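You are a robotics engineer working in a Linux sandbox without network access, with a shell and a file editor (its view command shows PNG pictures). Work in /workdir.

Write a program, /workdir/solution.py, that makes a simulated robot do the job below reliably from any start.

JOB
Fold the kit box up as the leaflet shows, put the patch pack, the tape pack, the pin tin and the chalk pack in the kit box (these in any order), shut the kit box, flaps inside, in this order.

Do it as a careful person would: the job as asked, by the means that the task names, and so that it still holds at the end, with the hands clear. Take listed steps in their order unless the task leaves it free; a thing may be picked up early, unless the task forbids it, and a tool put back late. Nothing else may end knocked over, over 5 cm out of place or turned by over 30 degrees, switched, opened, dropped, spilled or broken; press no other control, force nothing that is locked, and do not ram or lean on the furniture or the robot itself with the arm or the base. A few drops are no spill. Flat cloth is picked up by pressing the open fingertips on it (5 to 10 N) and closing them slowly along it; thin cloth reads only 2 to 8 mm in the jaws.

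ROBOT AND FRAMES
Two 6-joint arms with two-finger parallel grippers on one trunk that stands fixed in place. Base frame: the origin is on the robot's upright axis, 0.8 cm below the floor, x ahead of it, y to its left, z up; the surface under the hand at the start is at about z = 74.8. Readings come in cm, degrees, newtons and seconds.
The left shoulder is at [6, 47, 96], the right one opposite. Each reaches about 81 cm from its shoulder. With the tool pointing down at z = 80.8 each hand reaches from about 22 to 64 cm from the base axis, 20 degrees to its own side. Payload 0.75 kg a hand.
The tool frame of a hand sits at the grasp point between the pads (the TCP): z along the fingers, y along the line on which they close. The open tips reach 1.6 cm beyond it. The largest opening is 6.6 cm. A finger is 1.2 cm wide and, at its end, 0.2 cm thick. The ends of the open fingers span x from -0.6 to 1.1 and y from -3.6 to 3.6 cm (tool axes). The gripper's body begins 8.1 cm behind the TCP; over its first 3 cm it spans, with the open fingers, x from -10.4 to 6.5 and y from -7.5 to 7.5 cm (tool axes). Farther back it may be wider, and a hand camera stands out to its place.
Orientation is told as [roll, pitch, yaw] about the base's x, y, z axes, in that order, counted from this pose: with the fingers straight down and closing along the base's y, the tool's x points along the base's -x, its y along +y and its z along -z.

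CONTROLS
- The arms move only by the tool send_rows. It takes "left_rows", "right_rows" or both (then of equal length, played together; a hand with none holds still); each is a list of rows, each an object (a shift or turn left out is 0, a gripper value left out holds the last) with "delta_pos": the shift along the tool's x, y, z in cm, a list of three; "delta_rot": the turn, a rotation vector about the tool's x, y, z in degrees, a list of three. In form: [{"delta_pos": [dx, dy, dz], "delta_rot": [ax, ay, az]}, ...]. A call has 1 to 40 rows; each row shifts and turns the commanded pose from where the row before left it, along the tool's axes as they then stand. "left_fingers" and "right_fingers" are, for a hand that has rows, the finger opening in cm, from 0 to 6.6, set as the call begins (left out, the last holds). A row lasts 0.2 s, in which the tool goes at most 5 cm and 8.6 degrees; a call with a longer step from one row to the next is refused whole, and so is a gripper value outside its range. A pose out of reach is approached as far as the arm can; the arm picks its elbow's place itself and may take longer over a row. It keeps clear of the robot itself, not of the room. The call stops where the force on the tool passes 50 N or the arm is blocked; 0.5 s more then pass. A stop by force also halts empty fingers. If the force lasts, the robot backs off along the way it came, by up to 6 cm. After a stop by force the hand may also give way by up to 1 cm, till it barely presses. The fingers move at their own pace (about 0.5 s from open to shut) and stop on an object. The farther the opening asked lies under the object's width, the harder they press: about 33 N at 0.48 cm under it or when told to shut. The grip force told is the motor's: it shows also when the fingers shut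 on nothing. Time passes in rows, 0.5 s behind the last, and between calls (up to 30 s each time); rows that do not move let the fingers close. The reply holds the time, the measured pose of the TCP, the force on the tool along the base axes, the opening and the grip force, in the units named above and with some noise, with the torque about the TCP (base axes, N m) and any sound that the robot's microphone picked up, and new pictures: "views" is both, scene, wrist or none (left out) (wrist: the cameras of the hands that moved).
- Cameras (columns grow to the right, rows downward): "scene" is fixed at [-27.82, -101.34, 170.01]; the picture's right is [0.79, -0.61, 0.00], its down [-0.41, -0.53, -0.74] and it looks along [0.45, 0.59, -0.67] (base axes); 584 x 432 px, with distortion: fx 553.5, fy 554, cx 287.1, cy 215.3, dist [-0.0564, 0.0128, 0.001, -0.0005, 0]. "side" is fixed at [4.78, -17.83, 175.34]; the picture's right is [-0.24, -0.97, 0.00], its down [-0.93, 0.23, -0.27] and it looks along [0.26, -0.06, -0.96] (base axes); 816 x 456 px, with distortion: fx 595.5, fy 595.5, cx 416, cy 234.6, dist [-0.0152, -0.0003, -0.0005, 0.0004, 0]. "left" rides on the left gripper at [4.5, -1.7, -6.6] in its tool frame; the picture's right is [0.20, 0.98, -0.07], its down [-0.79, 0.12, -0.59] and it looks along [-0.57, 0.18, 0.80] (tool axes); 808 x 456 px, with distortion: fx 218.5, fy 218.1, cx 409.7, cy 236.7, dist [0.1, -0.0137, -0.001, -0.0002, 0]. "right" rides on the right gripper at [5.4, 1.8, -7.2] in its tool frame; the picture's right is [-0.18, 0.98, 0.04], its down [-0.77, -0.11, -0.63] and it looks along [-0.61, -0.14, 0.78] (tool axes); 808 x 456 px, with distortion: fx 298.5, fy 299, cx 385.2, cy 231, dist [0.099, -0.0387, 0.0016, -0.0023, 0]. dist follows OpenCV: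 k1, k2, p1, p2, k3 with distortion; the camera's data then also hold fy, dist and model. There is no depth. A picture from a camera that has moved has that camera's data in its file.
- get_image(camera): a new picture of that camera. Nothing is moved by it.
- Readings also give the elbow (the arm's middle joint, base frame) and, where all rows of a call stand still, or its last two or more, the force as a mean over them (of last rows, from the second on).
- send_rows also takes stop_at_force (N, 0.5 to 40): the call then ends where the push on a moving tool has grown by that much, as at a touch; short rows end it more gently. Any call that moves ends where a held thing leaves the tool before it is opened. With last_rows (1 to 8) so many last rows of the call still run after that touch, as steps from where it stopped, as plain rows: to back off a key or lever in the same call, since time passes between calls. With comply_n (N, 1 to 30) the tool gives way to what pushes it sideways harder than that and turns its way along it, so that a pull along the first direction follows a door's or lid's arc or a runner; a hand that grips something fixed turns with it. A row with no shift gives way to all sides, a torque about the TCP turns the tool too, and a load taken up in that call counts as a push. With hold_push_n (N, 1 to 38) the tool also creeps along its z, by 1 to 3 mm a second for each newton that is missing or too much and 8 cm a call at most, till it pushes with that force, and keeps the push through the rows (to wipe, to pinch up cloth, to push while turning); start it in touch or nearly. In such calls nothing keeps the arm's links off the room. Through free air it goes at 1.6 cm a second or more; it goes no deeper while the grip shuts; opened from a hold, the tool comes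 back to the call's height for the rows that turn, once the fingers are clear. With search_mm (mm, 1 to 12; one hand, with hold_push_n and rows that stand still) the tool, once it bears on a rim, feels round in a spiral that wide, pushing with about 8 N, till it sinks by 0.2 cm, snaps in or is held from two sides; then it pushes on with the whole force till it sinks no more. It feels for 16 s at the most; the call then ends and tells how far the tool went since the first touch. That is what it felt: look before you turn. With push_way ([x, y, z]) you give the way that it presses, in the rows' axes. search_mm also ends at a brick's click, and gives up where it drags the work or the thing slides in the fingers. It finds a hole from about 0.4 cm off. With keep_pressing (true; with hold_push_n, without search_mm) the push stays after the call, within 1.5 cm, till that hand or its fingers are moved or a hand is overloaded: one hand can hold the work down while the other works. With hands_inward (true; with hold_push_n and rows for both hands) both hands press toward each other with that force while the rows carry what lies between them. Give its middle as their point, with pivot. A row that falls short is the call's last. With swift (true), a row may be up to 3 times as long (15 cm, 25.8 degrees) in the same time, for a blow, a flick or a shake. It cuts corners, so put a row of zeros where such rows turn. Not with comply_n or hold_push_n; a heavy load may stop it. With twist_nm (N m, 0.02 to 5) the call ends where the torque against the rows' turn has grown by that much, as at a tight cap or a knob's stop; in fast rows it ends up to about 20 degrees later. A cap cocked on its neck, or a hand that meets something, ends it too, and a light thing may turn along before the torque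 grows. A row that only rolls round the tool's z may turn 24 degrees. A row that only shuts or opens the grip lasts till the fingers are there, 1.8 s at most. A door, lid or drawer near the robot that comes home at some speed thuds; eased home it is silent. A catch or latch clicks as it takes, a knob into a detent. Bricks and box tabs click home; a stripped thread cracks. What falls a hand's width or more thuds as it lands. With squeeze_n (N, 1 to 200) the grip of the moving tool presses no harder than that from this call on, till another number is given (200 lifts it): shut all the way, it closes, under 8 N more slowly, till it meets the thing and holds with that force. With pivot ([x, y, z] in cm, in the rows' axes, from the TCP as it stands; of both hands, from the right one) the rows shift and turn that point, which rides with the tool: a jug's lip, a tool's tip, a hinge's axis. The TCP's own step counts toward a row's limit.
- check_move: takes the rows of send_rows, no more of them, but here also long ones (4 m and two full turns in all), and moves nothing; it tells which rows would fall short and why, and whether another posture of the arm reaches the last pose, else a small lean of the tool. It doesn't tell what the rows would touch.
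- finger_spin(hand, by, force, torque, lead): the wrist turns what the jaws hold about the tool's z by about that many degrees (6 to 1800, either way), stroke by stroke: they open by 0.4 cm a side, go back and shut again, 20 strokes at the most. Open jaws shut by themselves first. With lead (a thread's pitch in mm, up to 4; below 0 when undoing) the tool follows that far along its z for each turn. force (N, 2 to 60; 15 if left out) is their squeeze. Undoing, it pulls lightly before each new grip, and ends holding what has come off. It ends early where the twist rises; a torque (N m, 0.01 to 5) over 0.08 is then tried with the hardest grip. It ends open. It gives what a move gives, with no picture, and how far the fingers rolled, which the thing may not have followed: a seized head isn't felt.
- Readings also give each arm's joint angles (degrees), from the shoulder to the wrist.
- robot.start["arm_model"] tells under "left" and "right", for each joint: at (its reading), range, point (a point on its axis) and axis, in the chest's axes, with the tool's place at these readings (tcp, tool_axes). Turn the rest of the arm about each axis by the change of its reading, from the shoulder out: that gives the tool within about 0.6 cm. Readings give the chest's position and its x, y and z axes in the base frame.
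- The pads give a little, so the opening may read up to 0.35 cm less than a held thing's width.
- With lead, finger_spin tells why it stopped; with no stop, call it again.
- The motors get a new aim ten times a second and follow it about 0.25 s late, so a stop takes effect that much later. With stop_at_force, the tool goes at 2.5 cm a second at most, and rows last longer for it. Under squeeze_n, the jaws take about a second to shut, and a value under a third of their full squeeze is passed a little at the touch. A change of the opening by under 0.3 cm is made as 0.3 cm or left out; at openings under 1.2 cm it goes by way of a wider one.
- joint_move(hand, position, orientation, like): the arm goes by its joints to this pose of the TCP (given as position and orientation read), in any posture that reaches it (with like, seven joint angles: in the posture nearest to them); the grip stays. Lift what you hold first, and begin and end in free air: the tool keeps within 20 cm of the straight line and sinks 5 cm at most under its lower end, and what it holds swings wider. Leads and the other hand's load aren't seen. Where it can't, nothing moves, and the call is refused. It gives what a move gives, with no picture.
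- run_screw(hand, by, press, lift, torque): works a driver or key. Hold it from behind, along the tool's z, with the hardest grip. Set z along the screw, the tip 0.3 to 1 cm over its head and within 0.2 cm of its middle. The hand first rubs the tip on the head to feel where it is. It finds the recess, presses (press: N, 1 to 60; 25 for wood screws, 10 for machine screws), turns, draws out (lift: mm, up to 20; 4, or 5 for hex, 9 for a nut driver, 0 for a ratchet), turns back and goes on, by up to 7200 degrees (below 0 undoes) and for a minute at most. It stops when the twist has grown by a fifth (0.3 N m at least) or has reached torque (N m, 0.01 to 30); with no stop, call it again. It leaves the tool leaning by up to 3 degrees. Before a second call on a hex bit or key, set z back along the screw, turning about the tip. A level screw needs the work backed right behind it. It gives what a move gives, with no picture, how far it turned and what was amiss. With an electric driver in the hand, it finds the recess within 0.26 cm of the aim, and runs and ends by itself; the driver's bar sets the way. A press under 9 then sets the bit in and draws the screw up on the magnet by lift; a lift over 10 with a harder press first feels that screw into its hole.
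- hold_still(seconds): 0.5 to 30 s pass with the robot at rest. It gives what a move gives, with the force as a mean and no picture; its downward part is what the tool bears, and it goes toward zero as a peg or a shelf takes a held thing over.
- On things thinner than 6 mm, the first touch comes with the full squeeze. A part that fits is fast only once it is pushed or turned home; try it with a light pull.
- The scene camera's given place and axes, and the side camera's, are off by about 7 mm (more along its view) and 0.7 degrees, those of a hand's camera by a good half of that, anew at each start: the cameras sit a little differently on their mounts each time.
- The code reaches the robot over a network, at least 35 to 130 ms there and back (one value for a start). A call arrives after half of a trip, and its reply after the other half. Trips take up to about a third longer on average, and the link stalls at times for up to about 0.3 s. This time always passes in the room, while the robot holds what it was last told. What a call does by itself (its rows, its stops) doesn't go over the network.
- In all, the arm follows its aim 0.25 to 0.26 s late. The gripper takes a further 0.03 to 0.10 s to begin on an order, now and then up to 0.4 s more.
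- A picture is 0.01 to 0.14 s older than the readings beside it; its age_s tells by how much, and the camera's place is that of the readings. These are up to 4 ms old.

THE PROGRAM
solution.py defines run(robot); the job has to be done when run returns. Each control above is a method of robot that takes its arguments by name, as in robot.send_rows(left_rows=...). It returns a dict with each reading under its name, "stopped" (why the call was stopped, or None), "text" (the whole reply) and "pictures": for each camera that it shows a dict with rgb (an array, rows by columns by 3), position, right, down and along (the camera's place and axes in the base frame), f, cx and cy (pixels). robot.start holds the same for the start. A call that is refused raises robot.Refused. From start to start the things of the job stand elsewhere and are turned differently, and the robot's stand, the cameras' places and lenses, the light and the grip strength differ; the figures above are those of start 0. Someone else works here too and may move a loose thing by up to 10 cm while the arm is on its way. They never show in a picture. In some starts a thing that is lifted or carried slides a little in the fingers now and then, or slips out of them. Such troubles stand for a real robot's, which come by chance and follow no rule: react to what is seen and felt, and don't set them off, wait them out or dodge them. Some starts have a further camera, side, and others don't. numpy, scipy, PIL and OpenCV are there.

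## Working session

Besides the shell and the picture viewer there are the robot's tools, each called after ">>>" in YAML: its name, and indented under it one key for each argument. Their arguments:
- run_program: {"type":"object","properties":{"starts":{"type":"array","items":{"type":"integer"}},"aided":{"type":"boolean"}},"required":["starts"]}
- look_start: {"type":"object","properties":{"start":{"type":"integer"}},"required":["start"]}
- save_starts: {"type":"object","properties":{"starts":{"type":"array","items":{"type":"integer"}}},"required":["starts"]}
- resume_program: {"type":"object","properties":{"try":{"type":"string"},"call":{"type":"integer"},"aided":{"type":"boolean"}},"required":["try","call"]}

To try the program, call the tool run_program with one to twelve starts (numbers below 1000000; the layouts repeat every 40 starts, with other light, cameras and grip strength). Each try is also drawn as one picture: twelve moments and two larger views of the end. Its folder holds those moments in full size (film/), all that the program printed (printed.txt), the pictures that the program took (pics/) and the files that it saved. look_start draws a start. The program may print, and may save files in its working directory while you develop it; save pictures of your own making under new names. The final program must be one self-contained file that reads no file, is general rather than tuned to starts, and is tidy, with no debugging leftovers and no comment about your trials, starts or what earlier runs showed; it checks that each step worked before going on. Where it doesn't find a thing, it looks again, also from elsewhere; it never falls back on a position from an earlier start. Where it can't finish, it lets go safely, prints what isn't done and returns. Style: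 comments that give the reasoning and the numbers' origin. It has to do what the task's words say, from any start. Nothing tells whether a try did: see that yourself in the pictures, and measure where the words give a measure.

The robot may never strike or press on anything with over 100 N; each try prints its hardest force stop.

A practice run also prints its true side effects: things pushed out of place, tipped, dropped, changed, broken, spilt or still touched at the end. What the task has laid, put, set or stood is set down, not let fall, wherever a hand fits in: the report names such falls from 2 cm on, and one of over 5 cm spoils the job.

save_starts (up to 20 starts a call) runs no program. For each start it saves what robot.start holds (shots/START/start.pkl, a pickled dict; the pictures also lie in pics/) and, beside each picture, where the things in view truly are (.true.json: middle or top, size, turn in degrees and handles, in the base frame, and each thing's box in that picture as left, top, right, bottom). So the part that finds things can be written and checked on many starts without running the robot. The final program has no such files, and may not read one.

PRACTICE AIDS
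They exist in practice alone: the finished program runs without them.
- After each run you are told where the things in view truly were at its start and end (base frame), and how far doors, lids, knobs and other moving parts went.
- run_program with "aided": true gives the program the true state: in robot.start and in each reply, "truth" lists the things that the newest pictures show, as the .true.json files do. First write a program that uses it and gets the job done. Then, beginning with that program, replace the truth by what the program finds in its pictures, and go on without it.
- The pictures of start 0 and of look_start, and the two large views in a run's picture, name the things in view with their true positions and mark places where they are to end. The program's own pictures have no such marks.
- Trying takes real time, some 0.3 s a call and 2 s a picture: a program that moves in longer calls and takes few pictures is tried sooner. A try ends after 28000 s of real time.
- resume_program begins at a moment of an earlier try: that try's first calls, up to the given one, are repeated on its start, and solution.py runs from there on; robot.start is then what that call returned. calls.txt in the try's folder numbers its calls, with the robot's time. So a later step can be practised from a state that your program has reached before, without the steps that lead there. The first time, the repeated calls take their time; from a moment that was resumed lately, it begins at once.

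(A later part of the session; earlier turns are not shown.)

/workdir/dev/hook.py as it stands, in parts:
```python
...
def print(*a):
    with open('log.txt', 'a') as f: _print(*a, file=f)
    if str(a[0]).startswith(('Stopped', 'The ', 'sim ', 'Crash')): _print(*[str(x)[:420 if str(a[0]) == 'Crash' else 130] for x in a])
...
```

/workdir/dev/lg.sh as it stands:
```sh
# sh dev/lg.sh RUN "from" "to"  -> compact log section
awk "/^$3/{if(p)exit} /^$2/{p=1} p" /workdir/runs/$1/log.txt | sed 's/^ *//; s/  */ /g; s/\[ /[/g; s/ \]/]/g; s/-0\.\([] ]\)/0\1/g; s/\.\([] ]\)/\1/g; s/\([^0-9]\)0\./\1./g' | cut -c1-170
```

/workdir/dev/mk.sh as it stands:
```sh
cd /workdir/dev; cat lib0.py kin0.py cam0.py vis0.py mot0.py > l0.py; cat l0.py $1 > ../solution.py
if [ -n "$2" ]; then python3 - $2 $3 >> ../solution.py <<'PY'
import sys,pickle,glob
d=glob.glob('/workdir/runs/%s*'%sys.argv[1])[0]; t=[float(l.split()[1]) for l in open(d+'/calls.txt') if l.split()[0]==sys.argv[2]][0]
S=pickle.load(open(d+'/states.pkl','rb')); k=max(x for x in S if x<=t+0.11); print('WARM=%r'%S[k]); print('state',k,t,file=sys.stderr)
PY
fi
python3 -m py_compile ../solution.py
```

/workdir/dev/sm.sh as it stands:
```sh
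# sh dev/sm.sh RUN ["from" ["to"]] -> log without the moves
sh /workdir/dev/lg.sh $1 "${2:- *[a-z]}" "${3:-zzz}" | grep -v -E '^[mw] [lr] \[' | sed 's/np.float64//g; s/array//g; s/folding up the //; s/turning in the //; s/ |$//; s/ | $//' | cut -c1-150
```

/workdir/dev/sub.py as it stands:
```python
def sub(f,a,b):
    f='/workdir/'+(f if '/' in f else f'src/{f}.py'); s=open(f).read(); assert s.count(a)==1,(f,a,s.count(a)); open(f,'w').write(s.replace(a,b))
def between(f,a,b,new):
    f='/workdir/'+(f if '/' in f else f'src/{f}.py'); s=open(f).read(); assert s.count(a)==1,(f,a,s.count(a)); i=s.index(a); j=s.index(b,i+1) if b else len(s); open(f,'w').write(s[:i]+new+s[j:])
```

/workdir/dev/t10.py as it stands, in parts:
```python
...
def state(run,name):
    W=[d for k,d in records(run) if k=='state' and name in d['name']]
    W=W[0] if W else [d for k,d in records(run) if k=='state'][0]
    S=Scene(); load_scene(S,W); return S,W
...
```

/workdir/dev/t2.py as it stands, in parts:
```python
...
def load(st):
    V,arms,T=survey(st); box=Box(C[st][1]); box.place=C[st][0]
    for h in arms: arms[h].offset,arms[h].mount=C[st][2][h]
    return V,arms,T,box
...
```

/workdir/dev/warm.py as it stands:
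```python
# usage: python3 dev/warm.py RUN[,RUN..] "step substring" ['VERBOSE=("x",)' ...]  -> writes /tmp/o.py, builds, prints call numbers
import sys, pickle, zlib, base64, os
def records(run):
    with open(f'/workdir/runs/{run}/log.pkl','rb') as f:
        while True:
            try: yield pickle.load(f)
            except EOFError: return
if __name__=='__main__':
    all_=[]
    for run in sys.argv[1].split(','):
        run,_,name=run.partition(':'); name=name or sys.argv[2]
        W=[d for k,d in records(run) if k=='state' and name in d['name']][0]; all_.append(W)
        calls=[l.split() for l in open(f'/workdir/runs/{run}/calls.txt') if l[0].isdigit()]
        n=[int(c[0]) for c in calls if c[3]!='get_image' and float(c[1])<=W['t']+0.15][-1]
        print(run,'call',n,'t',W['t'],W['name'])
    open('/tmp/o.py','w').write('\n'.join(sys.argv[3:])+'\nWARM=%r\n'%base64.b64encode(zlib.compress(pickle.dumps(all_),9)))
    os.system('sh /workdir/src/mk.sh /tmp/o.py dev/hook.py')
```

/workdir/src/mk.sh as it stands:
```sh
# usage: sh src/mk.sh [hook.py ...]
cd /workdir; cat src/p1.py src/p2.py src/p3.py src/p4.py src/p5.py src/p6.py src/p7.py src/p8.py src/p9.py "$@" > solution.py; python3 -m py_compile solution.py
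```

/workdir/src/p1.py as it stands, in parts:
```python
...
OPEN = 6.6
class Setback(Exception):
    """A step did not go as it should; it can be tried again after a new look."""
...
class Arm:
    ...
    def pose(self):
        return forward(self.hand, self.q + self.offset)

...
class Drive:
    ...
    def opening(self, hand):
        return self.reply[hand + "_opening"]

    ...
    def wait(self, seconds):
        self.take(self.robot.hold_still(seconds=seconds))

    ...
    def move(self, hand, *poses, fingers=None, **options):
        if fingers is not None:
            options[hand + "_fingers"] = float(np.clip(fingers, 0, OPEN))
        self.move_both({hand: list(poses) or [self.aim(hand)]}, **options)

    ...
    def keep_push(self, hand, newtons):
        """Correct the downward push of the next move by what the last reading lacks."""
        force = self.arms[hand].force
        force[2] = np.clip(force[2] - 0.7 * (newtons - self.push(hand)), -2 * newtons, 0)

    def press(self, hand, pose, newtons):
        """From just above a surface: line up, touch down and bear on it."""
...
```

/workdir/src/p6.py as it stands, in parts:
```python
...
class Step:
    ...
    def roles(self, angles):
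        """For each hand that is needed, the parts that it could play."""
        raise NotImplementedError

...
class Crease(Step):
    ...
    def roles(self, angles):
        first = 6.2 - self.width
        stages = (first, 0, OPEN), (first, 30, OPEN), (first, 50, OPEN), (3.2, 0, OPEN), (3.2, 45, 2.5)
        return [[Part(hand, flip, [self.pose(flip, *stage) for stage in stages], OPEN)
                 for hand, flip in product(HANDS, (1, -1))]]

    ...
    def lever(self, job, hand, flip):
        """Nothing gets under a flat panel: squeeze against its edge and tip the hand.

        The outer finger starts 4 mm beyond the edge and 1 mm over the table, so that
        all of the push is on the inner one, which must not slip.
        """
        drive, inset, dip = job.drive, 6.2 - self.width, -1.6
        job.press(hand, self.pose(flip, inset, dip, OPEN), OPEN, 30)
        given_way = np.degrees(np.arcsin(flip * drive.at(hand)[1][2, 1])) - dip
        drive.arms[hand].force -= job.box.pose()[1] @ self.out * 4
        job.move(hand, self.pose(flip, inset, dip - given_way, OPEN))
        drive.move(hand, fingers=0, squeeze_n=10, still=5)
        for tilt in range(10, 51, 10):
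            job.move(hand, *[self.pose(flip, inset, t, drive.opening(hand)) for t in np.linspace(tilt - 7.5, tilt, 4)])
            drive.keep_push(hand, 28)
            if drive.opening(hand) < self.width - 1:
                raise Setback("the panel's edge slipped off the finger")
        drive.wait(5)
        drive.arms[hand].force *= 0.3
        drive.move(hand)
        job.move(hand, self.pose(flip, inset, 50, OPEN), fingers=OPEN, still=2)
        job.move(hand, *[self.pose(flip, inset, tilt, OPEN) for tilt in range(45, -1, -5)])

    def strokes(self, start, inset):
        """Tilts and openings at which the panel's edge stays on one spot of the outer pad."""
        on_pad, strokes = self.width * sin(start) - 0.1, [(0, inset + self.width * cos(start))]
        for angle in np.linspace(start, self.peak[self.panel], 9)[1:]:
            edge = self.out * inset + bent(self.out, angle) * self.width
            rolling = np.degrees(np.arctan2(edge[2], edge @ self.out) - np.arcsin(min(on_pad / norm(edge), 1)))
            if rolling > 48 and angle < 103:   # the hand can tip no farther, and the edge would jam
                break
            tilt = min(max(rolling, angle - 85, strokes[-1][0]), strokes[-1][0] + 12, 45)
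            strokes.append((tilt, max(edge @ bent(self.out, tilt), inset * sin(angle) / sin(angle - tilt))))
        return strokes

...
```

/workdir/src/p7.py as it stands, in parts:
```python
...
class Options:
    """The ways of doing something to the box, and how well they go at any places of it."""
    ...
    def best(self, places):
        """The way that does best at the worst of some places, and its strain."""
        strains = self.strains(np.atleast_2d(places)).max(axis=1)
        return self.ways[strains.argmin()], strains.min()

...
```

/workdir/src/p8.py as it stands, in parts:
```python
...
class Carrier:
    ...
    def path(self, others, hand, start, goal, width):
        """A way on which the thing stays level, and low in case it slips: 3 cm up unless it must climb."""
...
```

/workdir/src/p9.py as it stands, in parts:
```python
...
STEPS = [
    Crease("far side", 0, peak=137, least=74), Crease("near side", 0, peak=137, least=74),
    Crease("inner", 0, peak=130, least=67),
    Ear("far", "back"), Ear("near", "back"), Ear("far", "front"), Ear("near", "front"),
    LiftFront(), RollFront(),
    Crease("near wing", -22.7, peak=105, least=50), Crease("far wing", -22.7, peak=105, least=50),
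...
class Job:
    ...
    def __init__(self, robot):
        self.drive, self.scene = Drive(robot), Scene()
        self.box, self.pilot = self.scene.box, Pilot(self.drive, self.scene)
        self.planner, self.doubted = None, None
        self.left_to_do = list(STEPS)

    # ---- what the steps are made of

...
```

>>> resume_program:
  try: "053_start125"
  call: 85
  aided: true

```text
start 125: the program ran to its end; ended at 482 s after 231 calls; force stops 0; side effects: none; picture: runs/057_start125/film.png
truly, at the start (base frame, cm): kit box middle [42.7, -12.5, 75.1], turned 160.0 degrees; patch pack middle [47.2, 18.7, 75.9], turned 76.0 degrees; kit box inside top [42.6, -12.6, 75.3], turned 160.0 degrees; tape pack middle [53.5, 31.0, 75.8], turned -157.0 degrees; pin tin middle [38.8, 21.2, 76.0], turned -86.0 degrees; chalk pack middle [37.7, 10.1, 75.8], turned 64.0 degrees; side wall middle [38.3, 38.9, 81.2], turned -66.0 degrees; kit box right side middle [32.0, -8.6, 75.1], turned to -0.0 degrees (shut 90.0, open 0.0); kit box right back ear middle [28.4, -18.7, 75.1], turned to 0.0 degrees (shut 90.0, open 0.0); side wall middle [35.8, 44.4, 81.2], turned -66.0 degrees; kit box right front ear middle [35.7, 1.5, 75.1], turned to -0.0 degrees (shut 90.0, open 0.0); slotted block middle [37.0, 41.7, 76.2], turned -66.0 degrees; kit box inner wall middle [48.4, 3.3, 75.1], turned to -0.0 degrees (shut 90.0, open 0.0); kit box back wall middle [39.0, -22.6, 75.1], turned to -0.0 degrees (shut 90.0, open 0.0); kit box wall top middle [47.4, 0.5, 75.1], turned to -0.0 degrees (shut 90.0, open 0.0); kit box right lid wing middle [25.8, -29.2, 75.1], turned to 0.0 degrees (shut 90.0, open 0.0)
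truly, at the end (base frame, cm): kit box middle [42.8, -12.3, 75.1], turned 160.0 degrees; patch pack middle [47.2, 18.7, 75.9], turned 76.0 degrees; kit box inside top [42.7, -12.5, 75.3], turned 160.0 degrees; tape pack middle [53.5, 31.0, 75.8], turned -157.0 degrees; pin tin middle [38.8, 21.2, 76.0], turned -86.0 degrees; chalk pack middle [28.0, 20.9, 75.8], turned 0.0 degrees; side wall middle [35.8, 44.4, 81.2], turned -66.0 degrees; side wall middle [38.3, 38.9, 81.2], turned -66.0 degrees; kit box lid flap middle [32.4, -41.5, 75.1], turned to -0.0 degrees (shut 90.0, open 0.0); slotted block middle [37.0, 41.7, 76.2], turned -66.0 degrees; reel rod middle [38.7, 55.0, 81.5], turned 87.0 degrees; kit box right lid wing middle [25.9, -29.1, 75.1], turned to -0.0 degrees (shut 90.0, open 0.0); kit box lid middle [35.7, -32.2, 75.1], turned to -0.0 degrees (shut 90.0, open 0.0); rod collar middle [20.9, 50.1, 75.4], turned 108.0 degrees; rod collar middle [29.3, 53.1, 75.4], turned 67.0 degrees; kit box left lid wing middle [45.2, -36.0, 75.1], turned to 0.0 degrees (shut 90.0, open 0.0)
truly, parts that move: kit box right side turns from 90 (shut) to 0 (open) degrees: -0 at the start, -0 to -0 on the way, -0 at the end; kit box right back ear turns from 90 (shut) to 0 (open) degrees: 0 at the start, 0 to 0 on the way, 0 at the end; kit box right front ear turns from 90 (shut) to 0 (open) degrees: -0 at the start, -0 to -0 on the way, 0 at the end; kit box inner wall turns from 90 (shut) to 0 (open) degrees: -0 at the start, -0 to -0 on the way, -0 at the end; kit box back wall turns from 90 (shut) to 0 (open) degrees: -0 at the start, -0 to -0 on the way, 0 at the end; kit box wall top turns from 90 (shut) to 0 (open) degrees: -0 at the start, -0 to -0 on the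 way, -0 at the end; kit box right lid wing turns from 90 (shut) to 0 (open) degrees: 0 at the start, 0 to 0 on the way, -0 at the end; kit box lid flap turns from 90 (shut) to 0 (open) degrees: 0 at the start, 0 to 0 on the way, -0 at the end
Stopped: folding up the far side did not succeed. Not done: folding up the far side; folding up the near side; folding up the inne
sim 481 real 268
```

```bash
cd /workdir && sh dev/lg.sh 057_start125 "folding up the far side" "xxxx" | sed -n 12,60p
```

```text
m r [11 0 .8] e[-.1 0 0] F[0 2 2] w6.60/0 t1.7 
m r [10.9 0 .2] e[-.1 0 .1] F[-3 -5 5] w6.60/0 t1.8 
m r [11 0 .2] e[-.1 0 .1] F[-3 -3 22] w6.60/0 t2.0 
m r [11 0 .2] e[-.1 0 0] F[-5 -7 25] w6.60/0 t2.1 
m r [11 0 .2] e[-.1 0 0] F[-2 -2 30] w6.60/0 t2.1 
m r [11 0 .2] e[-.1 0 0] F[5 0 32] w6.60/0 t2.0 
m r [10.8 0 .2] e[-.2 0 0] F[2 -2 34] w6.27/8 t2.1 
m r [10.8 0 .8] e[-.1 0 0] F[4 0 33] w6.21/7 t-8.9 fs=13
m r [9.8 .1 1] e[-.9 .1 -.3] F[-1 -3 29] w4.21/0 t-18.5 fs=0
the panel's edge slipped off the finger
m r [10.5 .2 9.2] e[-.2 .2 .2] F[0 0 -3] w1.04/0 t-20.0 
[266] look .93 [42.8 -12.3 -19.5] d[0 0 .1] fs=0(0) |
m r [11.1 -.1 .7] e[.1 -.1 -.2] F[0 0 1] w6.60/0 t1.6 
m r [11.1 -.1 .3] e[0 -.1 .1] F[-1 -2 4] w6.60/0 t1.6 
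m r [11.1 -.1 .2] e[.1 -.1 .1] F[4 4 22] w6.60/0 t1.6 
m r [11.1 -.1 .2] e[0 -.1 .1] F[-1 -3 23] w6.58/0 t1.7 
m r [11.1 -.1 .2] e[.1 -.1 .1] F[-3 -5 25] w6.58/0 t1.8 
m r [11.1 -.1 .2] e[.1 -.1 .1] F[1 0 27] w6.60/0 t1.8 
m r [11.1 -.1 .2] e[.1 -.1 .1] F[4 1 31] w6.58/0 t1.8 
m r [10.9 -.1 .2] e[-.1 -.1 0] F[4 -2 37] w6.16/8 t2.1 
m r [10.9 -.1 .8] e[.1 -.1 0] F[6 3 35] w6.11/8 t-9.0 fs=13
m r [9.7 0 1] e[-.9 0 -.3] F[-3 -6 31] w3.98/0 t-18.7 fs=0
the panel's edge slipped off the finger
m r [10.6 .3 9.2] e[-.1 .3 .2] F[2 6 -2] w.00/0 t-20.0 
[302] look .90 [42.8 -12.2 -19.5] d[0 0 0] fs=1(0) |
m r [11.2 -.1 1] e[.1 -.1 .1] F[1 0 2] w6.58/0 t1.4 
m r [11 -.2 .2] e[0 -.2 .1] F[-6 -8 9] w6.58/0 t1.9 
m r [11.1 -.1 .2] e[0 -.1 0] F[-3 -6 22] w6.58/0 t2.0 
m r [11.1 -.1 .2] e[0 -.1 0] F[-5 -9 27] w6.60/0 t2.1 
m r [11.1 -.1 .2] e[0 -.1 0] F[4 -2 33] w6.58/0 t2.1 
m r [10.9 -.1 .2] e[-.1 -.1 0] F[0 -4 33] w6.24/8 t2.1 
m r [10.8 -.1 .8] e[0 -.1 0] F[4 -1 30] w6.19/8 t-9.0 fs=13
m r [9.8 .1 1] e[-.9 .1 -.3] F[-2 -6 24] w3.95/0 t-19.1 fs=0
the panel's edge slipped off the finger
m r [10.4 .2 9.2] e[-.2 .2 .2] F[0 1 -1] w.00/4 t-19.7 
[336] look .92 [42.8 -12.2 -19.5] d[0 0 0] fs=1(0) |
m r [11.1 0 .9] e[0 0 0] F[0 0 1] w6.60/0 t1.6 
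m r [11.1 0 .3] e[0 0 .1] F[0 1 5] w6.60/0 t1.6 
m r [11.1 0 .2] e[0 0 .1] F[2 0 19] w6.60/0 t1.6 
m r [11.1 0 .2] e[0 0 .1] F[-3 -3 25] w6.58/0 t1.7 
m r [11.1 0 .2] e[0 0 .1] F[-3 -4 28] w6.58/0 t1.7 
m r [11.1 0 .2] e[0 0 .1] F[2 -4 26] w6.55/0 t1.8 
m r [10.9 0 .2] e[-.2 0 .1] F[-1 -6 26] w6.19/7 t2.0 
m r [10.8 0 .8] e[0 0 0] F[5 2 31] w6.14/8 t-9.0 fs=13
m r [9.7 .1 1] e[-.9 .1 -.3] F[-3 -5 34] w4.11/0 t-18.7 fs=0
the panel's edge slipped off the finger
m r [10.5 .1 9.1] e[-.2 .1 .1] F[0 0 -2] w1.25/0 t-19.9 
[370] look .93 [42.8 -12.2 -19.4] d[0 0 .1] fs=0(0) |
m r [11.1 0 .9] e[0 0 0] F[1 1 2] w6.58/0 t1.4 
```

```bash
cd /workdir && python3 - <<'E'
import sys; sys.path.insert(0,'dev')
from sub import *
sub('p6','self.out * 4\n','self.out * 8\n')
sub('p6','''        drive.move(hand, fingers=0, squeeze_n=10, still=5)
        for tilt in range(10, 51, 10):
            job.move(hand, *[self.pose(flip, inset, t, drive.opening(hand)) for t in np.linspace(tilt - 7.5, tilt, 4)])
            drive.keep_push(hand, 28)
''','''        drive.move(hand, fingers=0, squeeze_n=17, still=5)
        for tilt in range(10, 51, 10):
            job.move(hand, *[self.pose(flip, inset, t, drive.opening(hand)) for t in np.linspace(tilt - 7.5, tilt, 4)])
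            drive.keep_push(hand, 30)
''')
E
python3 dev/warm.py 053_start125 "far side" 'VERBOSE=("ing",)' 'STOP_AFTER="near side"'
```

```text
053_start125 call 85 t 190.1 folding up the far side
```

>>> resume_program:
  try: "053_start125"
  call: 85
  aided: true

```text
start 125: the program ran to its end; ended at 524 s after 292 calls; force stops 0; side effects: none; picture: runs/058_start125/film.png
truly, at the start (base frame, cm): kit box middle [42.7, -12.5, 75.1], turned 160.0 degrees; patch pack middle [47.2, 18.7, 75.9], turned 76.0 degrees; kit box inside top [42.6, -12.6, 75.3], turned 160.0 degrees; tape pack middle [53.5, 31.0, 75.8], turned -157.0 degrees; pin tin middle [38.8, 21.2, 76.0], turned -86.0 degrees; chalk pack middle [37.7, 10.1, 75.8], turned 64.0 degrees; side wall middle [38.3, 38.9, 81.2], turned -66.0 degrees; kit box right side middle [32.0, -8.6, 75.1], turned to -0.0 degrees (shut 90.0, open 0.0); kit box right back ear middle [28.4, -18.7, 75.1], turned to 0.0 degrees (shut 90.0, open 0.0); side wall middle [35.8, 44.4, 81.2], turned -66.0 degrees; kit box right front ear middle [35.7, 1.5, 75.1], turned to -0.0 degrees (shut 90.0, open 0.0); slotted block middle [37.0, 41.7, 76.2], turned -66.0 degrees; kit box inner wall middle [48.4, 3.3, 75.1], turned to -0.0 degrees (shut 90.0, open 0.0); kit box back wall middle [39.0, -22.6, 75.1], turned to -0.0 degrees (shut 90.0, open 0.0); kit box wall top middle [47.4, 0.5, 75.1], turned to -0.0 degrees (shut 90.0, open 0.0); kit box right lid wing middle [25.8, -29.2, 75.1], turned to 0.0 degrees (shut 90.0, open 0.0)
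truly, at the end (base frame, cm): kit box middle [42.4, -12.3, 75.1], turned 160.0 degrees; patch pack middle [47.2, 18.7, 75.9], turned 76.0 degrees; kit box inside top [42.3, -12.5, 75.3], turned 160.0 degrees; tape pack middle [53.5, 31.0, 75.8], turned -157.0 degrees; pin tin middle [38.8, 21.2, 76.0], turned -86.0 degrees; chalk pack middle [27.8, 20.9, 75.8], turned 0.0 degrees; kit box right side middle [33.8, -9.2, 77.7], turned to 81.1 degrees (shut 90.0, open 0.0); kit box right back ear middle [30.1, -19.3, 77.7], turned to -1.2 degrees (shut 90.0, open 0.0); kit box right front ear middle [37.4, 0.9, 77.7], turned to -1.2 degrees (shut 90.0, open 0.0); kit box right lid wing middle [25.4, -29.0, 75.1], turned to 0.0 degrees (shut 90.0, open 0.0); kit box back wall middle [38.7, -22.5, 75.1], turned to 0.0 degrees (shut 90.0, open 0.0); side wall middle [35.8, 44.4, 81.2], turned -66.0 degrees; side wall middle [38.3, 38.9, 81.2], turned -66.0 degrees; kit box front wall middle [46.1, -2.1, 75.1], turned to 0.0 degrees (shut 90.0, open 0.0); kit box wall top middle [47.1, 0.7, 75.1], turned to -0.0 degrees (shut 90.0, open 0.0); slotted block middle [37.0, 41.7, 76.2], turned -66.0 degrees
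truly, parts that move: kit box right side turns from 90 (shut) to 0 (open) degrees: -0 at the start, -0 to 137 on the way, 81.1 at the end; kit box right back ear turns from 90 (shut) to 0 (open) degrees: 0 at the start, -4.9 to 0 on the way, -1.2 at the end; kit box right front ear turns from 90 (shut) to 0 (open) degrees: -0 at the start, -4.9 to 0.1 on the way, -1.2 at the end; kit box inner wall turns from 90 (shut) to 0 (open) degrees: -0 at the start, -0 to -0 on the way, -0 at the end; kit box back wall turns from 90 (shut) to 0 (open) degrees: -0 at the start, -0.1 to 0.1 on the way, 0 at the end; kit box wall top turns from 90 (shut) to 0 (open) degrees: -0 at the start, -0 to -0 on the way, -0 at the end; kit box right lid wing turns from 90 (shut) to 0 (open) degrees: 0 at the start, 0 to 0 on the way, 0 at the end; kit box front wall turns from 90 (shut) to 0 (open) degrees: -0 at the start, -0 to 0.5 on the way, 0 at the end
sim 524 real 330
```

```bash
cd /workdir && sh dev/lg.sh 058_start125 "folding up the far side" "xxxx" | sed -n 14,64p; sh dev/sm.sh 058_start125
```

```text
m r [10.8 -.1 .2] e[-.3 -.1 0] F[-6 -9 23] w6.60/0 t2.2 
m r [10.8 -.1 .2] e[-.3 -.1 0] F[-2 -5 25] w6.60/0 t2.2 
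m r [10.8 -.1 .2] e[-.3 -.1 0] F[-7 -9 29] w6.60/0 t2.2 
m r [10.8 -.1 .2] e[-.3 -.1 0] F[3 -7 32] w6.60/0 t2.2 
m r [11.3 .1 .3] e[.3 .1 .1] F[7 -1 25] w5.10/15 t1.3 
m r [11.3 0 .8] e[1 0 .1] F[16 7 26] w5.07/15 t-9.9 fs=12
m r [11.1 0 1.3] e[1 0 .1] F[15 7 28] w5.02/17 t-19.9 fs=22
m r [10.9 0 1.7] e[1 0 .2] F[14 6 29] w4.94/17 t-29.5 fs=31
m r [10.6 -.1 2.1] e[.9 -.1 .2] F[13 4 25] w4.91/16 t-39.2 fs=41
m r [10.1 -.1 2.4] e[.8 -.1 .3] F[14 5 27] w4.89/16 t-49.1 fs=51
w r [10 -.1 2.4] e[.7 -.1 .3] F[11 1 28] w4.89/16 t-49.3 
m r [10.1 -.1 2.7] e[.8 -.1 .6] F[5 -2 19] w4.21/14 t-50.5 
m r [10.3 -.2 2.9] e[.4 -.2 .1] F[5 1 15] w6.32/0 t-50.6 fs=26
m r [11.3 -.1 .4] e[.3 -.1 .1] F[1 -4 14] w6.53/0 t-.1 
m r [11 -.1 9.1] e[-.1 -.1 .1] F[1 0 -2] w6.60/0 t.1 
[282] look .92 [42.3 -11.9 -20.6] d[-.5 .3 -1] fs=28(26) |
m r [10.5 0 1] e[0 0 0] F[1 2 1] w6.60/0 t.1 
m r [10.6 0 .4] e[0 0 .1] F[-1 0 3] w6.60/0 t.1 
m r [10.6 0 .4] e[0 0 .1] F[-1 -3 18] w6.58/0 t.1 
m r [10.6 0 .3] e[0 0 .1] F[1 1 22] w6.58/0 t.2 
m r [10.6 0 .3] e[0 0 .1] F[1 -1 23] w6.58/0 t.2 
m r [10.2 0 .3] e[.1 0 .1] F[1 -1 30] w5.90/3 t.4 
m r [10 0 .9] e[0 0 .1] F[1 2 28] w5.62/0 t-10.8 fs=43
m r [9.8 0 1.3] e[0 0 .1] F[1 1 27] w5.30/0 t-21.2 fs=57
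m r [9.6 0 1.7] e[.1 0 .1] F[1 2 26] w4.89/0 t-31.8 fs=70
m r [9.3 0 2] e[.3 0 .1] F[1 1 21] w4.58/0 t-42.3 fs=81
w r [9.3 0 2] e[.3 0 .1] F[2 1 21] w4.58/0 t-42.3 
m r [9.4 0 2.2] e[.3 0 .2] F[3 1 17] w5.02/0 t-42.9 fs=74
m r [9.8 0 1.9] e[.3 0 .2] F[3 1 16] w5.33/0 t-32.6 fs=61
m r [10.2 0 1.5] e[.3 0 .2] F[1 -1 14] w5.62/0 t-22.3 fs=47
m r [10 -.2 9] e[.1 -.2 0] F[0 0 -3] w5.72/0 t-22.0 
[326] look .88 [42.2 -12 -20.6] d[-.1 -.1 0] fs=49(46) |
m r [9.2 -.1 .9] e[-.1 -.1 0] F[1 1 1] w6.60/0 t-.0 
m r [9.2 -.2 .3] e[-.1 -.2 .1] F[-3 -4 6] w6.60/0 t.2 
m r [9.2 -.2 .3] e[-.1 -.2 0] F[-3 -5 20] w6.60/0 t.3 
m r [9.2 -.2 .3] e[-.1 -.2 0] F[-1 -4 23] w6.60/0 t.4 
m r [8.9 -.2 .3] e[0 -.2 0] F[-2 -4 26] w5.93/3 t.6 
m r [8.6 -.1 .6] e[-.1 -.1 0] F[-2 -3 29] w5.41/2 t-6.1 fs=62
m r [8.4 -.1 .9] e[-.1 -.1 .1] F[0 -2 26] w4.89/1 t-12.2 fs=73
m r [8.2 -.1 1] e[0 -.1 .1] F[0 -1 26] w4.39/0 t-17.5 fs=83
m r [7.9 -.1 1.1] e[.1 -.1 .1] F[0 0 27] w3.80/0 t-22.3 fs=93
m r [7.6 0 1.1] e[.2 0 .1] F[0 1 24] w3.09/0 t-26.4 fs=103
m r [7.3 0 1] e[.3 0 .1] F[0 0 22] w2.34/0 t-29.8 fs=113
m r [7.1 0 1.1] e[.3 0 .1] F[1 0 22] w1.98/0 t-40.5 fs=125
m r [7.1 0 1] e[.6 0 .1] F[5 3 22] w1.43/0 t-44.3 fs=135
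w r [7.1 0 1] e[.5 0 .1] F[4 3 22] w1.40/1 t-44.5 
m r [7.1 0 1] e[.5 0 .1] F[4 4 19] w1.64/0 t-44.7 fs=131
m r [7.3 -.1 1.2] e[.4 -.1 .2] F[5 3 15] w2.26/0 t-41.9 fs=120
m r [7.6 -.1 1.1] e[.4 -.1 .1] F[3 2 16] w2.57/0 t-31.2 fs=109
m r [7.9 -.1 1.2] e[.4 -.1 .2] F[0 -4 14] w3.46/0 t-27.5 fs=97
m r [8.3 -.1 1.2] e[.4 -.1 .2] F[0 -2 13] w4.13/0 t-23.3 fs=86
far side
setting the chalk pack aside
find ('chalk pack',) {'within': 12} True ('ch', ([37.7, 10.2]), 63, 5.2, 3.8, 'd', ([.3, .1]))
[282] look .92 [42.3 -11.9 -20.6] d[-.5 .3 -1] fs=28(26)
[326] look .88 [42.2 -12 -20.6] d[-.1 -.1 0] fs=49(46)
[376] look .84 [42.1 -12 -20.6] d[-.1 0 0] fs=81(79)
near side
the move was stopped in row 1 (right hand): the held thing left the tool; the commanded pose is now the measured one
[423] look .81 [42.4 -12.1 -19.7] d[.3 -.1 .9] ns=28(25)
[466] look .91 [42.4 -12.1 -19.7] d[0 -.1 0] ns=49(47)
[524] look .63 [42.5 -12.1 -19.5] d[0 .1 .1] ns=81(81)
dev stop
sim 524 real 330
```

```bash
cd /workdir && sh dev/lg.sh 058_start125 "folding up the near side" "xxxx" | sed -n 1,22p
```

```text
folding up the near side
m r [-10.9 .1 1] e[.2 .1 .1] F[0 0 2] w6.60/0 t-1.6 
m r [-11 -.1 .2] e[.1 -.1 0] F[0 -1 5] w6.60/0 t-1.5 
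m r [-11 -.1 .2] e[.1 -.1 0] F[0 -2 20] w6.60/0 t-1.9 
m r [-11 -.1 .2] e[.1 -.1 0] F[-2 -3 26] w6.58/0 t-2.0 
m r [-10.9 -.1 .2] e[.2 -.1 0] F[-6 1 24] w6.50/0 t-2.0 
m r [-11.1 -.1 .2] e[-.1 -.1 0] F[-9 0 29] w5.20/14 t-1.6 
m r [-11.1 -.1 .7] e[-.8 -.1 0] F[-11 -6 25] w5.10/15 t9.0 ns=11
m r [-11 -.1 1.1] e[-.9 -.1 0] F[-12 -5 27] w5.02/16 t19.2 ns=21
m r [-10.8 -.1 1.6] e[-.9 -.1 .1] F[-14 -6 31] w4.94/14 t29.0 ns=31
m r [-10.5 -.1 2] e[-.8 -.1 .2] F[-12 -6 31] w4.91/16 t39.1 ns=41
m r [-10.1 -.1 2.3] e[-.8 -.1 .2] F[-13 -6 33] w4.91/16 t48.9 ns=51
w r [-10.1 -.1 2.3] e[-.7 -.1 .2] F[-13 -6 33] w4.91/16 t49.0 
the move was stopped in row 1 (right hand): the held thing left the tool; the commanded pose is now the measured one
m r [-8.9 -.8 8.8] e[0 -.1 -.2] F[0 1 -3] w.00/22 t49.7 ns=25
[423] look .81 [42.4 -12.1 -19.7] d[.3 -.1 .9] ns=28(25) |
m r [-10.6 0 1] e[-.1 0 .1] F[1 0 1] w6.60/0 t.2 
m r [-10.6 0 .3] e[0 0 .1] F[-1 0 3] w6.58/0 t.1 
m r [-10.5 0 .3] e[0 0 0] F[0 0 21] w6.58/0 t-.1 
m r [-10.5 0 .3] e[0 0 0] F[-1 -3 22] w6.58/0 t-.1 
m r [-10.2 0 .3] e[0 0 0] F[-1 -4 23] w5.82/3 t-.3 ns=29
m r [-10 0 .8] e[.1 0 0] F[-3 -4 23] w5.54/0 t10.3 ns=44
```

```bash
cd /workdir && python3 - <<'E'
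import sys; sys.path.insert(0,'dev')
from sub import *
between('p6','        The outer finger starts 4 mm','    def strokes(self',
'''        The outer finger starts 4 mm beyond the edge and 1 mm over the table, so that all
        of the push is on the inner one. The arm leans inwards to take some of its load.
        """
        drive, inset = job.drive, 6.2 - self.width
        job.press(hand, self.pose(flip, inset, -1.4, OPEN), OPEN, 30)
        drive.arms[hand].force -= job.box.pose()[1] @ self.out * 0.45 * job.edge_squeeze
        drive.move(hand)
        drive.move(hand, fingers=0, squeeze_n=job.edge_squeeze, still=5)
        try:
            for tilts in np.linspace(2.5, 50, 20).reshape(5, 4):
                job.move(hand, *[self.pose(flip, inset, tilt, drive.opening(hand)) for tilt in tilts])
                drive.keep_push(hand, 29)
                if drive.opening(hand) < self.width - 1:
                    raise Setback("the panel's edge slipped off the finger")
        except Setback:
            job.edge_squeeze = min(job.edge_squeeze + 4, 19)
            raise
        drive.wait(5)
        for opening in (drive.opening(hand) + 0.4, OPEN):   # opening drives the lower finger into the table
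            drive.arms[hand].force *= 0.6
            job.move(hand, self.pose(flip, inset, 50, opening), fingers=opening, still=2)
        job.move(hand, *[self.pose(flip, inset, tilt, OPEN) for tilt in range(45, -1, -5)])

''')
sub('p9','''        self.left_to_do = list(STEPS)
''','''        self.left_to_do = list(STEPS)
        self.edge_squeeze = 11   # on a panel's edge; raised when the pads prove slippery
''')
E
for r in runs/04[6-9]* runs/05[03]*; do [ -f $r/log.txt ] && echo $r $(awk '/^folding up the near side/{exit} /moving the box/{print} /look /{print $4,$5,$6,$7}' $r/log.txt | head -2); done; cat dev/t10.py
```

```text
runs/046_start40 [ 35.7 -32.1 -23.6] [ 35.7 -32.1 -23.7]
runs/046_start44 [ 39.7 -19.4 -11.6] [ 39. -19.5 -11.8]
runs/046_start51 moving the box to [38.0, -18.0, 0.0] [ 38.1 -18.5 5.4]
runs/046_start66 [ 34.1 -18.1 -9.3] [ 34.1 -18.1 -9.3]
runs/047_start66 moving the box to [38.0, -6.0, 7.5] [38.1 -6.2 7.7] d[
runs/048_start66
runs/049_start66 moving the box to [38.0, -4.0, 7.5] [37.9 -4.1 7.3] d[-0.1
runs/050_start105 [ 34.7 -14.3 -43.4] [ 34.7 -14. -44.
runs/050_start113 [ 30.4 -19.1 -17.8] [ 30. -18.7 -17.9]
runs/050_start43 moving the box to [40.0, -16.0, 7.5] [ 39.8 -16.5 10.6]
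runs/050_start48 [ 31.3 -16.2 -23.3] [ 31.4 -16. -23.7]
runs/050_start57 moving the box to [40.0, -20.0, -7.5] [ 41.5 -17.2 12.1]
runs/050_start70 [ 32.8 -16. -8.8] [ 32.7 -16.1 -8.6]
runs/050_start80 [ 35.9 -32.1 -23.4] [ 35. -32. -23.]
runs/050_start91 moving the box to [40.0, -18.0, 0.0] [ 40.2 -17.9 0.6]
runs/053_start122
runs/053_start123 moving the box to [32.0, -18.0, 0.0] [ 32.9 -17.4 13.5]
runs/053_start124 [ 39.5 -19.3 -11.5] [ 38.1 -19.8 -8.9]
runs/053_start125 [ 41.3 -11.8 -19.8] [ 40.6 -11.8 -20.7]
runs/053_start126 [ 37.3 -30. -33.3] [ 37.2 -29.9 -33.6]
runs/053_start127
runs/053_start129 [ 37.9 -17.4 1.2] [ 37.6 -17.7 1.1]
runs/053_start130 [ 41.8 -17.7 -7.9] [ 41.6 -17.7 -7.9]
# best places / strains of steps for logged states: python3 dev/t10.py 'glob' "step substr" ...
exec(open('/workdir/dev/off.py').read())
H=open('/workdir/dev/hook.py').read(); exec(H[H.index('def load_scene'):H.index('_carry = ')])
def state(run,name):
    W=[d for k,d in records(run) if k=='state' and name in d['name']]
    W=W[0] if W else [d for k,d in records(run) if k=='state'][0]
    S=Scene(); load_scene(S,W); return S,W
if __name__=='__main__':
  for run in sorted(os.path.basename(p) for g in sys.argv[1].split(',') for p in glob.glob('/workdir/runs/'+g)):
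    try: S,W=state(run,'far side')
    except IndexError: continue
    A=dict(S.box.angles); out=[]
    for st in STEPS:
        if any(x in st.name for x in sys.argv[2:]):
            O=Options(S.room,st.roles(A),A,st.peak); M=O.strains(PLACES); i=M.min(0).argmin(); way=O.ways[M[:,i].argmin()]
            out.append('%s %.1f@%s n%d %s'%(st.name[:5],M.min(),PLACES[i].round().astype(int).tolist(),(M.min(0)<M.min()+4).sum(),[p.choice for p in way if isinstance(p.choice,tuple)] if 'rais' in st.name else ''))
        A={**A,**st.result}
    print(run[-3:],*out)
```

```bash
cd /workdir && cat dev/off.py | head -30 && cat dev/mock.py | head -60 && cat > dev/t13.py <<'E'
# strain of the two sides at the start place
exec(open('/workdir/dev/t10.py').read().split("if __name__")[0])
for run in sorted(os.path.basename(p) for g in ('046*','050*','053*') for p in glob.glob('/workdir/runs/'+g)):
    try: S,W=state(run,'far side')
    except Exception as e: continue
    A=dict(S.box.angles)
    print(run[-3:],S.box.place.round(),*['%.1f'%Options(S.room,st.roles(A),A,st.peak).best(S.box.place)[1] for st in STEPS[:2]])
E
OMP_NUM_THREADS=1 python3 dev/t13.py
```

```text
# offline helpers: load src + pickled views
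import pickle,types,sys,glob,time,os
for p in '123456789':
    if os.path.exists(f'/workdir/src/p{p}.py'): exec(compile(open(f'/workdir/src/p{p}.py').read(),f'/workdir/src/p{p}.py','exec'))
np.set_printoptions(precision=2,suppress=True,linewidth=170)
def mkviews(D,arms):
    V=[]
    for d in D:
        v=View.__new__(View); v.__dict__.update(d); v.arm=arms[d['arm']]
        if v.rgb.ndim<3: v.rgb=cv2.imdecode(v.rgb,1); v.clear=cv2.imdecode(v.clear,0)
        v.note_mat()
        V.append(v)
    return V
def survey(st):
    D,M,T=pickle.load(open(f'/workdir/runs/044_start{st}/views.pkl','rb'))
    arms={h:types.SimpleNamespace(hand=h,offset=np.zeros(6),mount=M[h],mat_colours=[]) for h in HANDS}
    return mkviews(D,arms),arms,T
def tile(ims,cols,name='m'):
    ims=list(ims); ims+=[ims[0]*0]*(-len(ims)%cols)
    cv2.imwrite(f'/workdir/pics/{name}.png',np.vstack([np.hstack(ims[k:k+cols]) for k in range(0,len(ims),cols)])[...,::-1])
ST=(40,53,44,66,74,51)
_solve=Arm.solve
def solve(self,pose):
    q,room=inverse(self.hand,pose)
    if room<-0.5: print('  REACH',np.degrees(q).round(),pose[0],[f.name for f in __import__('traceback').extract_stack()[-7:-2]])
    return _solve(self,pose)
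Arm.solve=solve
_plan=Carrier.plan
def plan(self):
    p=_plan(self)
# kinematics-only stand-in for the robot (src code). usage: python3 dev/mock.py start...
import sys,json,glob,pickle,os
def load(i):
    s=pickle.load(open(f'/workdir/shots/{i}/start.pkl','rb')); T={}
    for f in glob.glob(f'/workdir/shots/{i}/pics/*.true.json'):
        for t in json.load(open(f))['things']: T[t['name']]=t
    return s,T
class Mock:
    class Refused(Exception): pass
    def __init__(s,i):
        s.start,T=load(i); s.T=T; s.start['truth']=list(T.values()); s.c={h:read_pose(s.start,h) for h in HANDS}; s.op={h:6.6 for h in HANDS}; s.n=0; s.t=0
    def rep(s):
        r=dict(s.start); r['text']='t: 0'; s.n+=1; r['t']=s.t
        for h in HANDS:
            q=inverse(h,s.c[h])[0]; p,R=forward(h,q-np.radians(JOINT_SAG*weight_torques(*chain(h,q)))); r[h+'_position']=list(p-R[:,2]*1.65); r[h+'_orientation']=list(Rotation.from_matrix(R@POINTING_DOWN).as_euler('xyz',degrees=True)); r[h+'_opening']=s.op[h]
        return r
    def joint_move(s,hand,position,orientation,like=None):
        n=read_pose({hand+'_position':np.array(position),hand+'_orientation':orientation},hand)
        if norm(n[0]-s.c[hand][0])>0.05: print('SYNC',norm(n[0]-s.c[hand][0]))
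        s.c[hand]=n; s.t+=1; return s.rep()
    def send_rows(s,**k):
        for h in HANDS:
            s.op[h]=max(0.2,k.get(h+'_fingers',s.op[h]))
            for r in k.get(h+'_rows',[]):
                assert norm(r['delta_pos'])<=5 and norm(r['delta_rot'])<=8.6,r
                p,R=s.c[h]; p=p-R[:,2]*1.65+R@r['delta_pos']; R=R@turn(r['delta_rot'],1); s.c[h]=(p+R[:,2]*1.65,R)
        s.t+=0.6+0.2*len(k.get('left_rows',k.get('right_rows')))
        return s.rep()
    def get_image(s,camera): return s.rep()
    def hold_still(s,seconds): s.t+=seconds; return s.rep()
if __name__=='__main__':
    exec(open('/workdir/solution.py').read()); os.chdir('/tmp')
    for a in sys.argv[1:]: m=Mock(int(a)); run(m); print('dry ok',m.n,'calls',int(m.t),'s')
t40 [ 36. -32. -23.] 1.5 2.8
t44 [ 40. -19. -11.] 0.0 1.9
t51 [ 39. -27.   9.] 312.4 0.2
t66 [ 34. -18.  -9.] 0.0 87.4
105 [ 35. -15. -44.] 0.3 0.3
113 [ 31. -19. -18.] 0.0 118.7
t43 [ 39. -21.  14.] 198.3 0.0
t48 [ 31. -16. -22.] 0.0 102.2
t57 [ 46. -11.  10.] 162.1 162.6
t70 [ 33. -16.  -8.] 0.0 83.3
t80 [ 36. -32. -23.] 1.4 3.0
t91 [ 39. -27.   9.] 313.2 0.2
123 [ 39. -21.  14.] 198.8 0.0
124 [ 40. -19. -11.] 0.0 4.2
125 [ 43. -12. -20.] 0.1 0.9
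126 [ 38. -30. -33.] 0.0 0.0
129 [ 38. -18.   2.] 0.9 3.0
130 [ 42. -18.  -8.] 0.0 0.0
```

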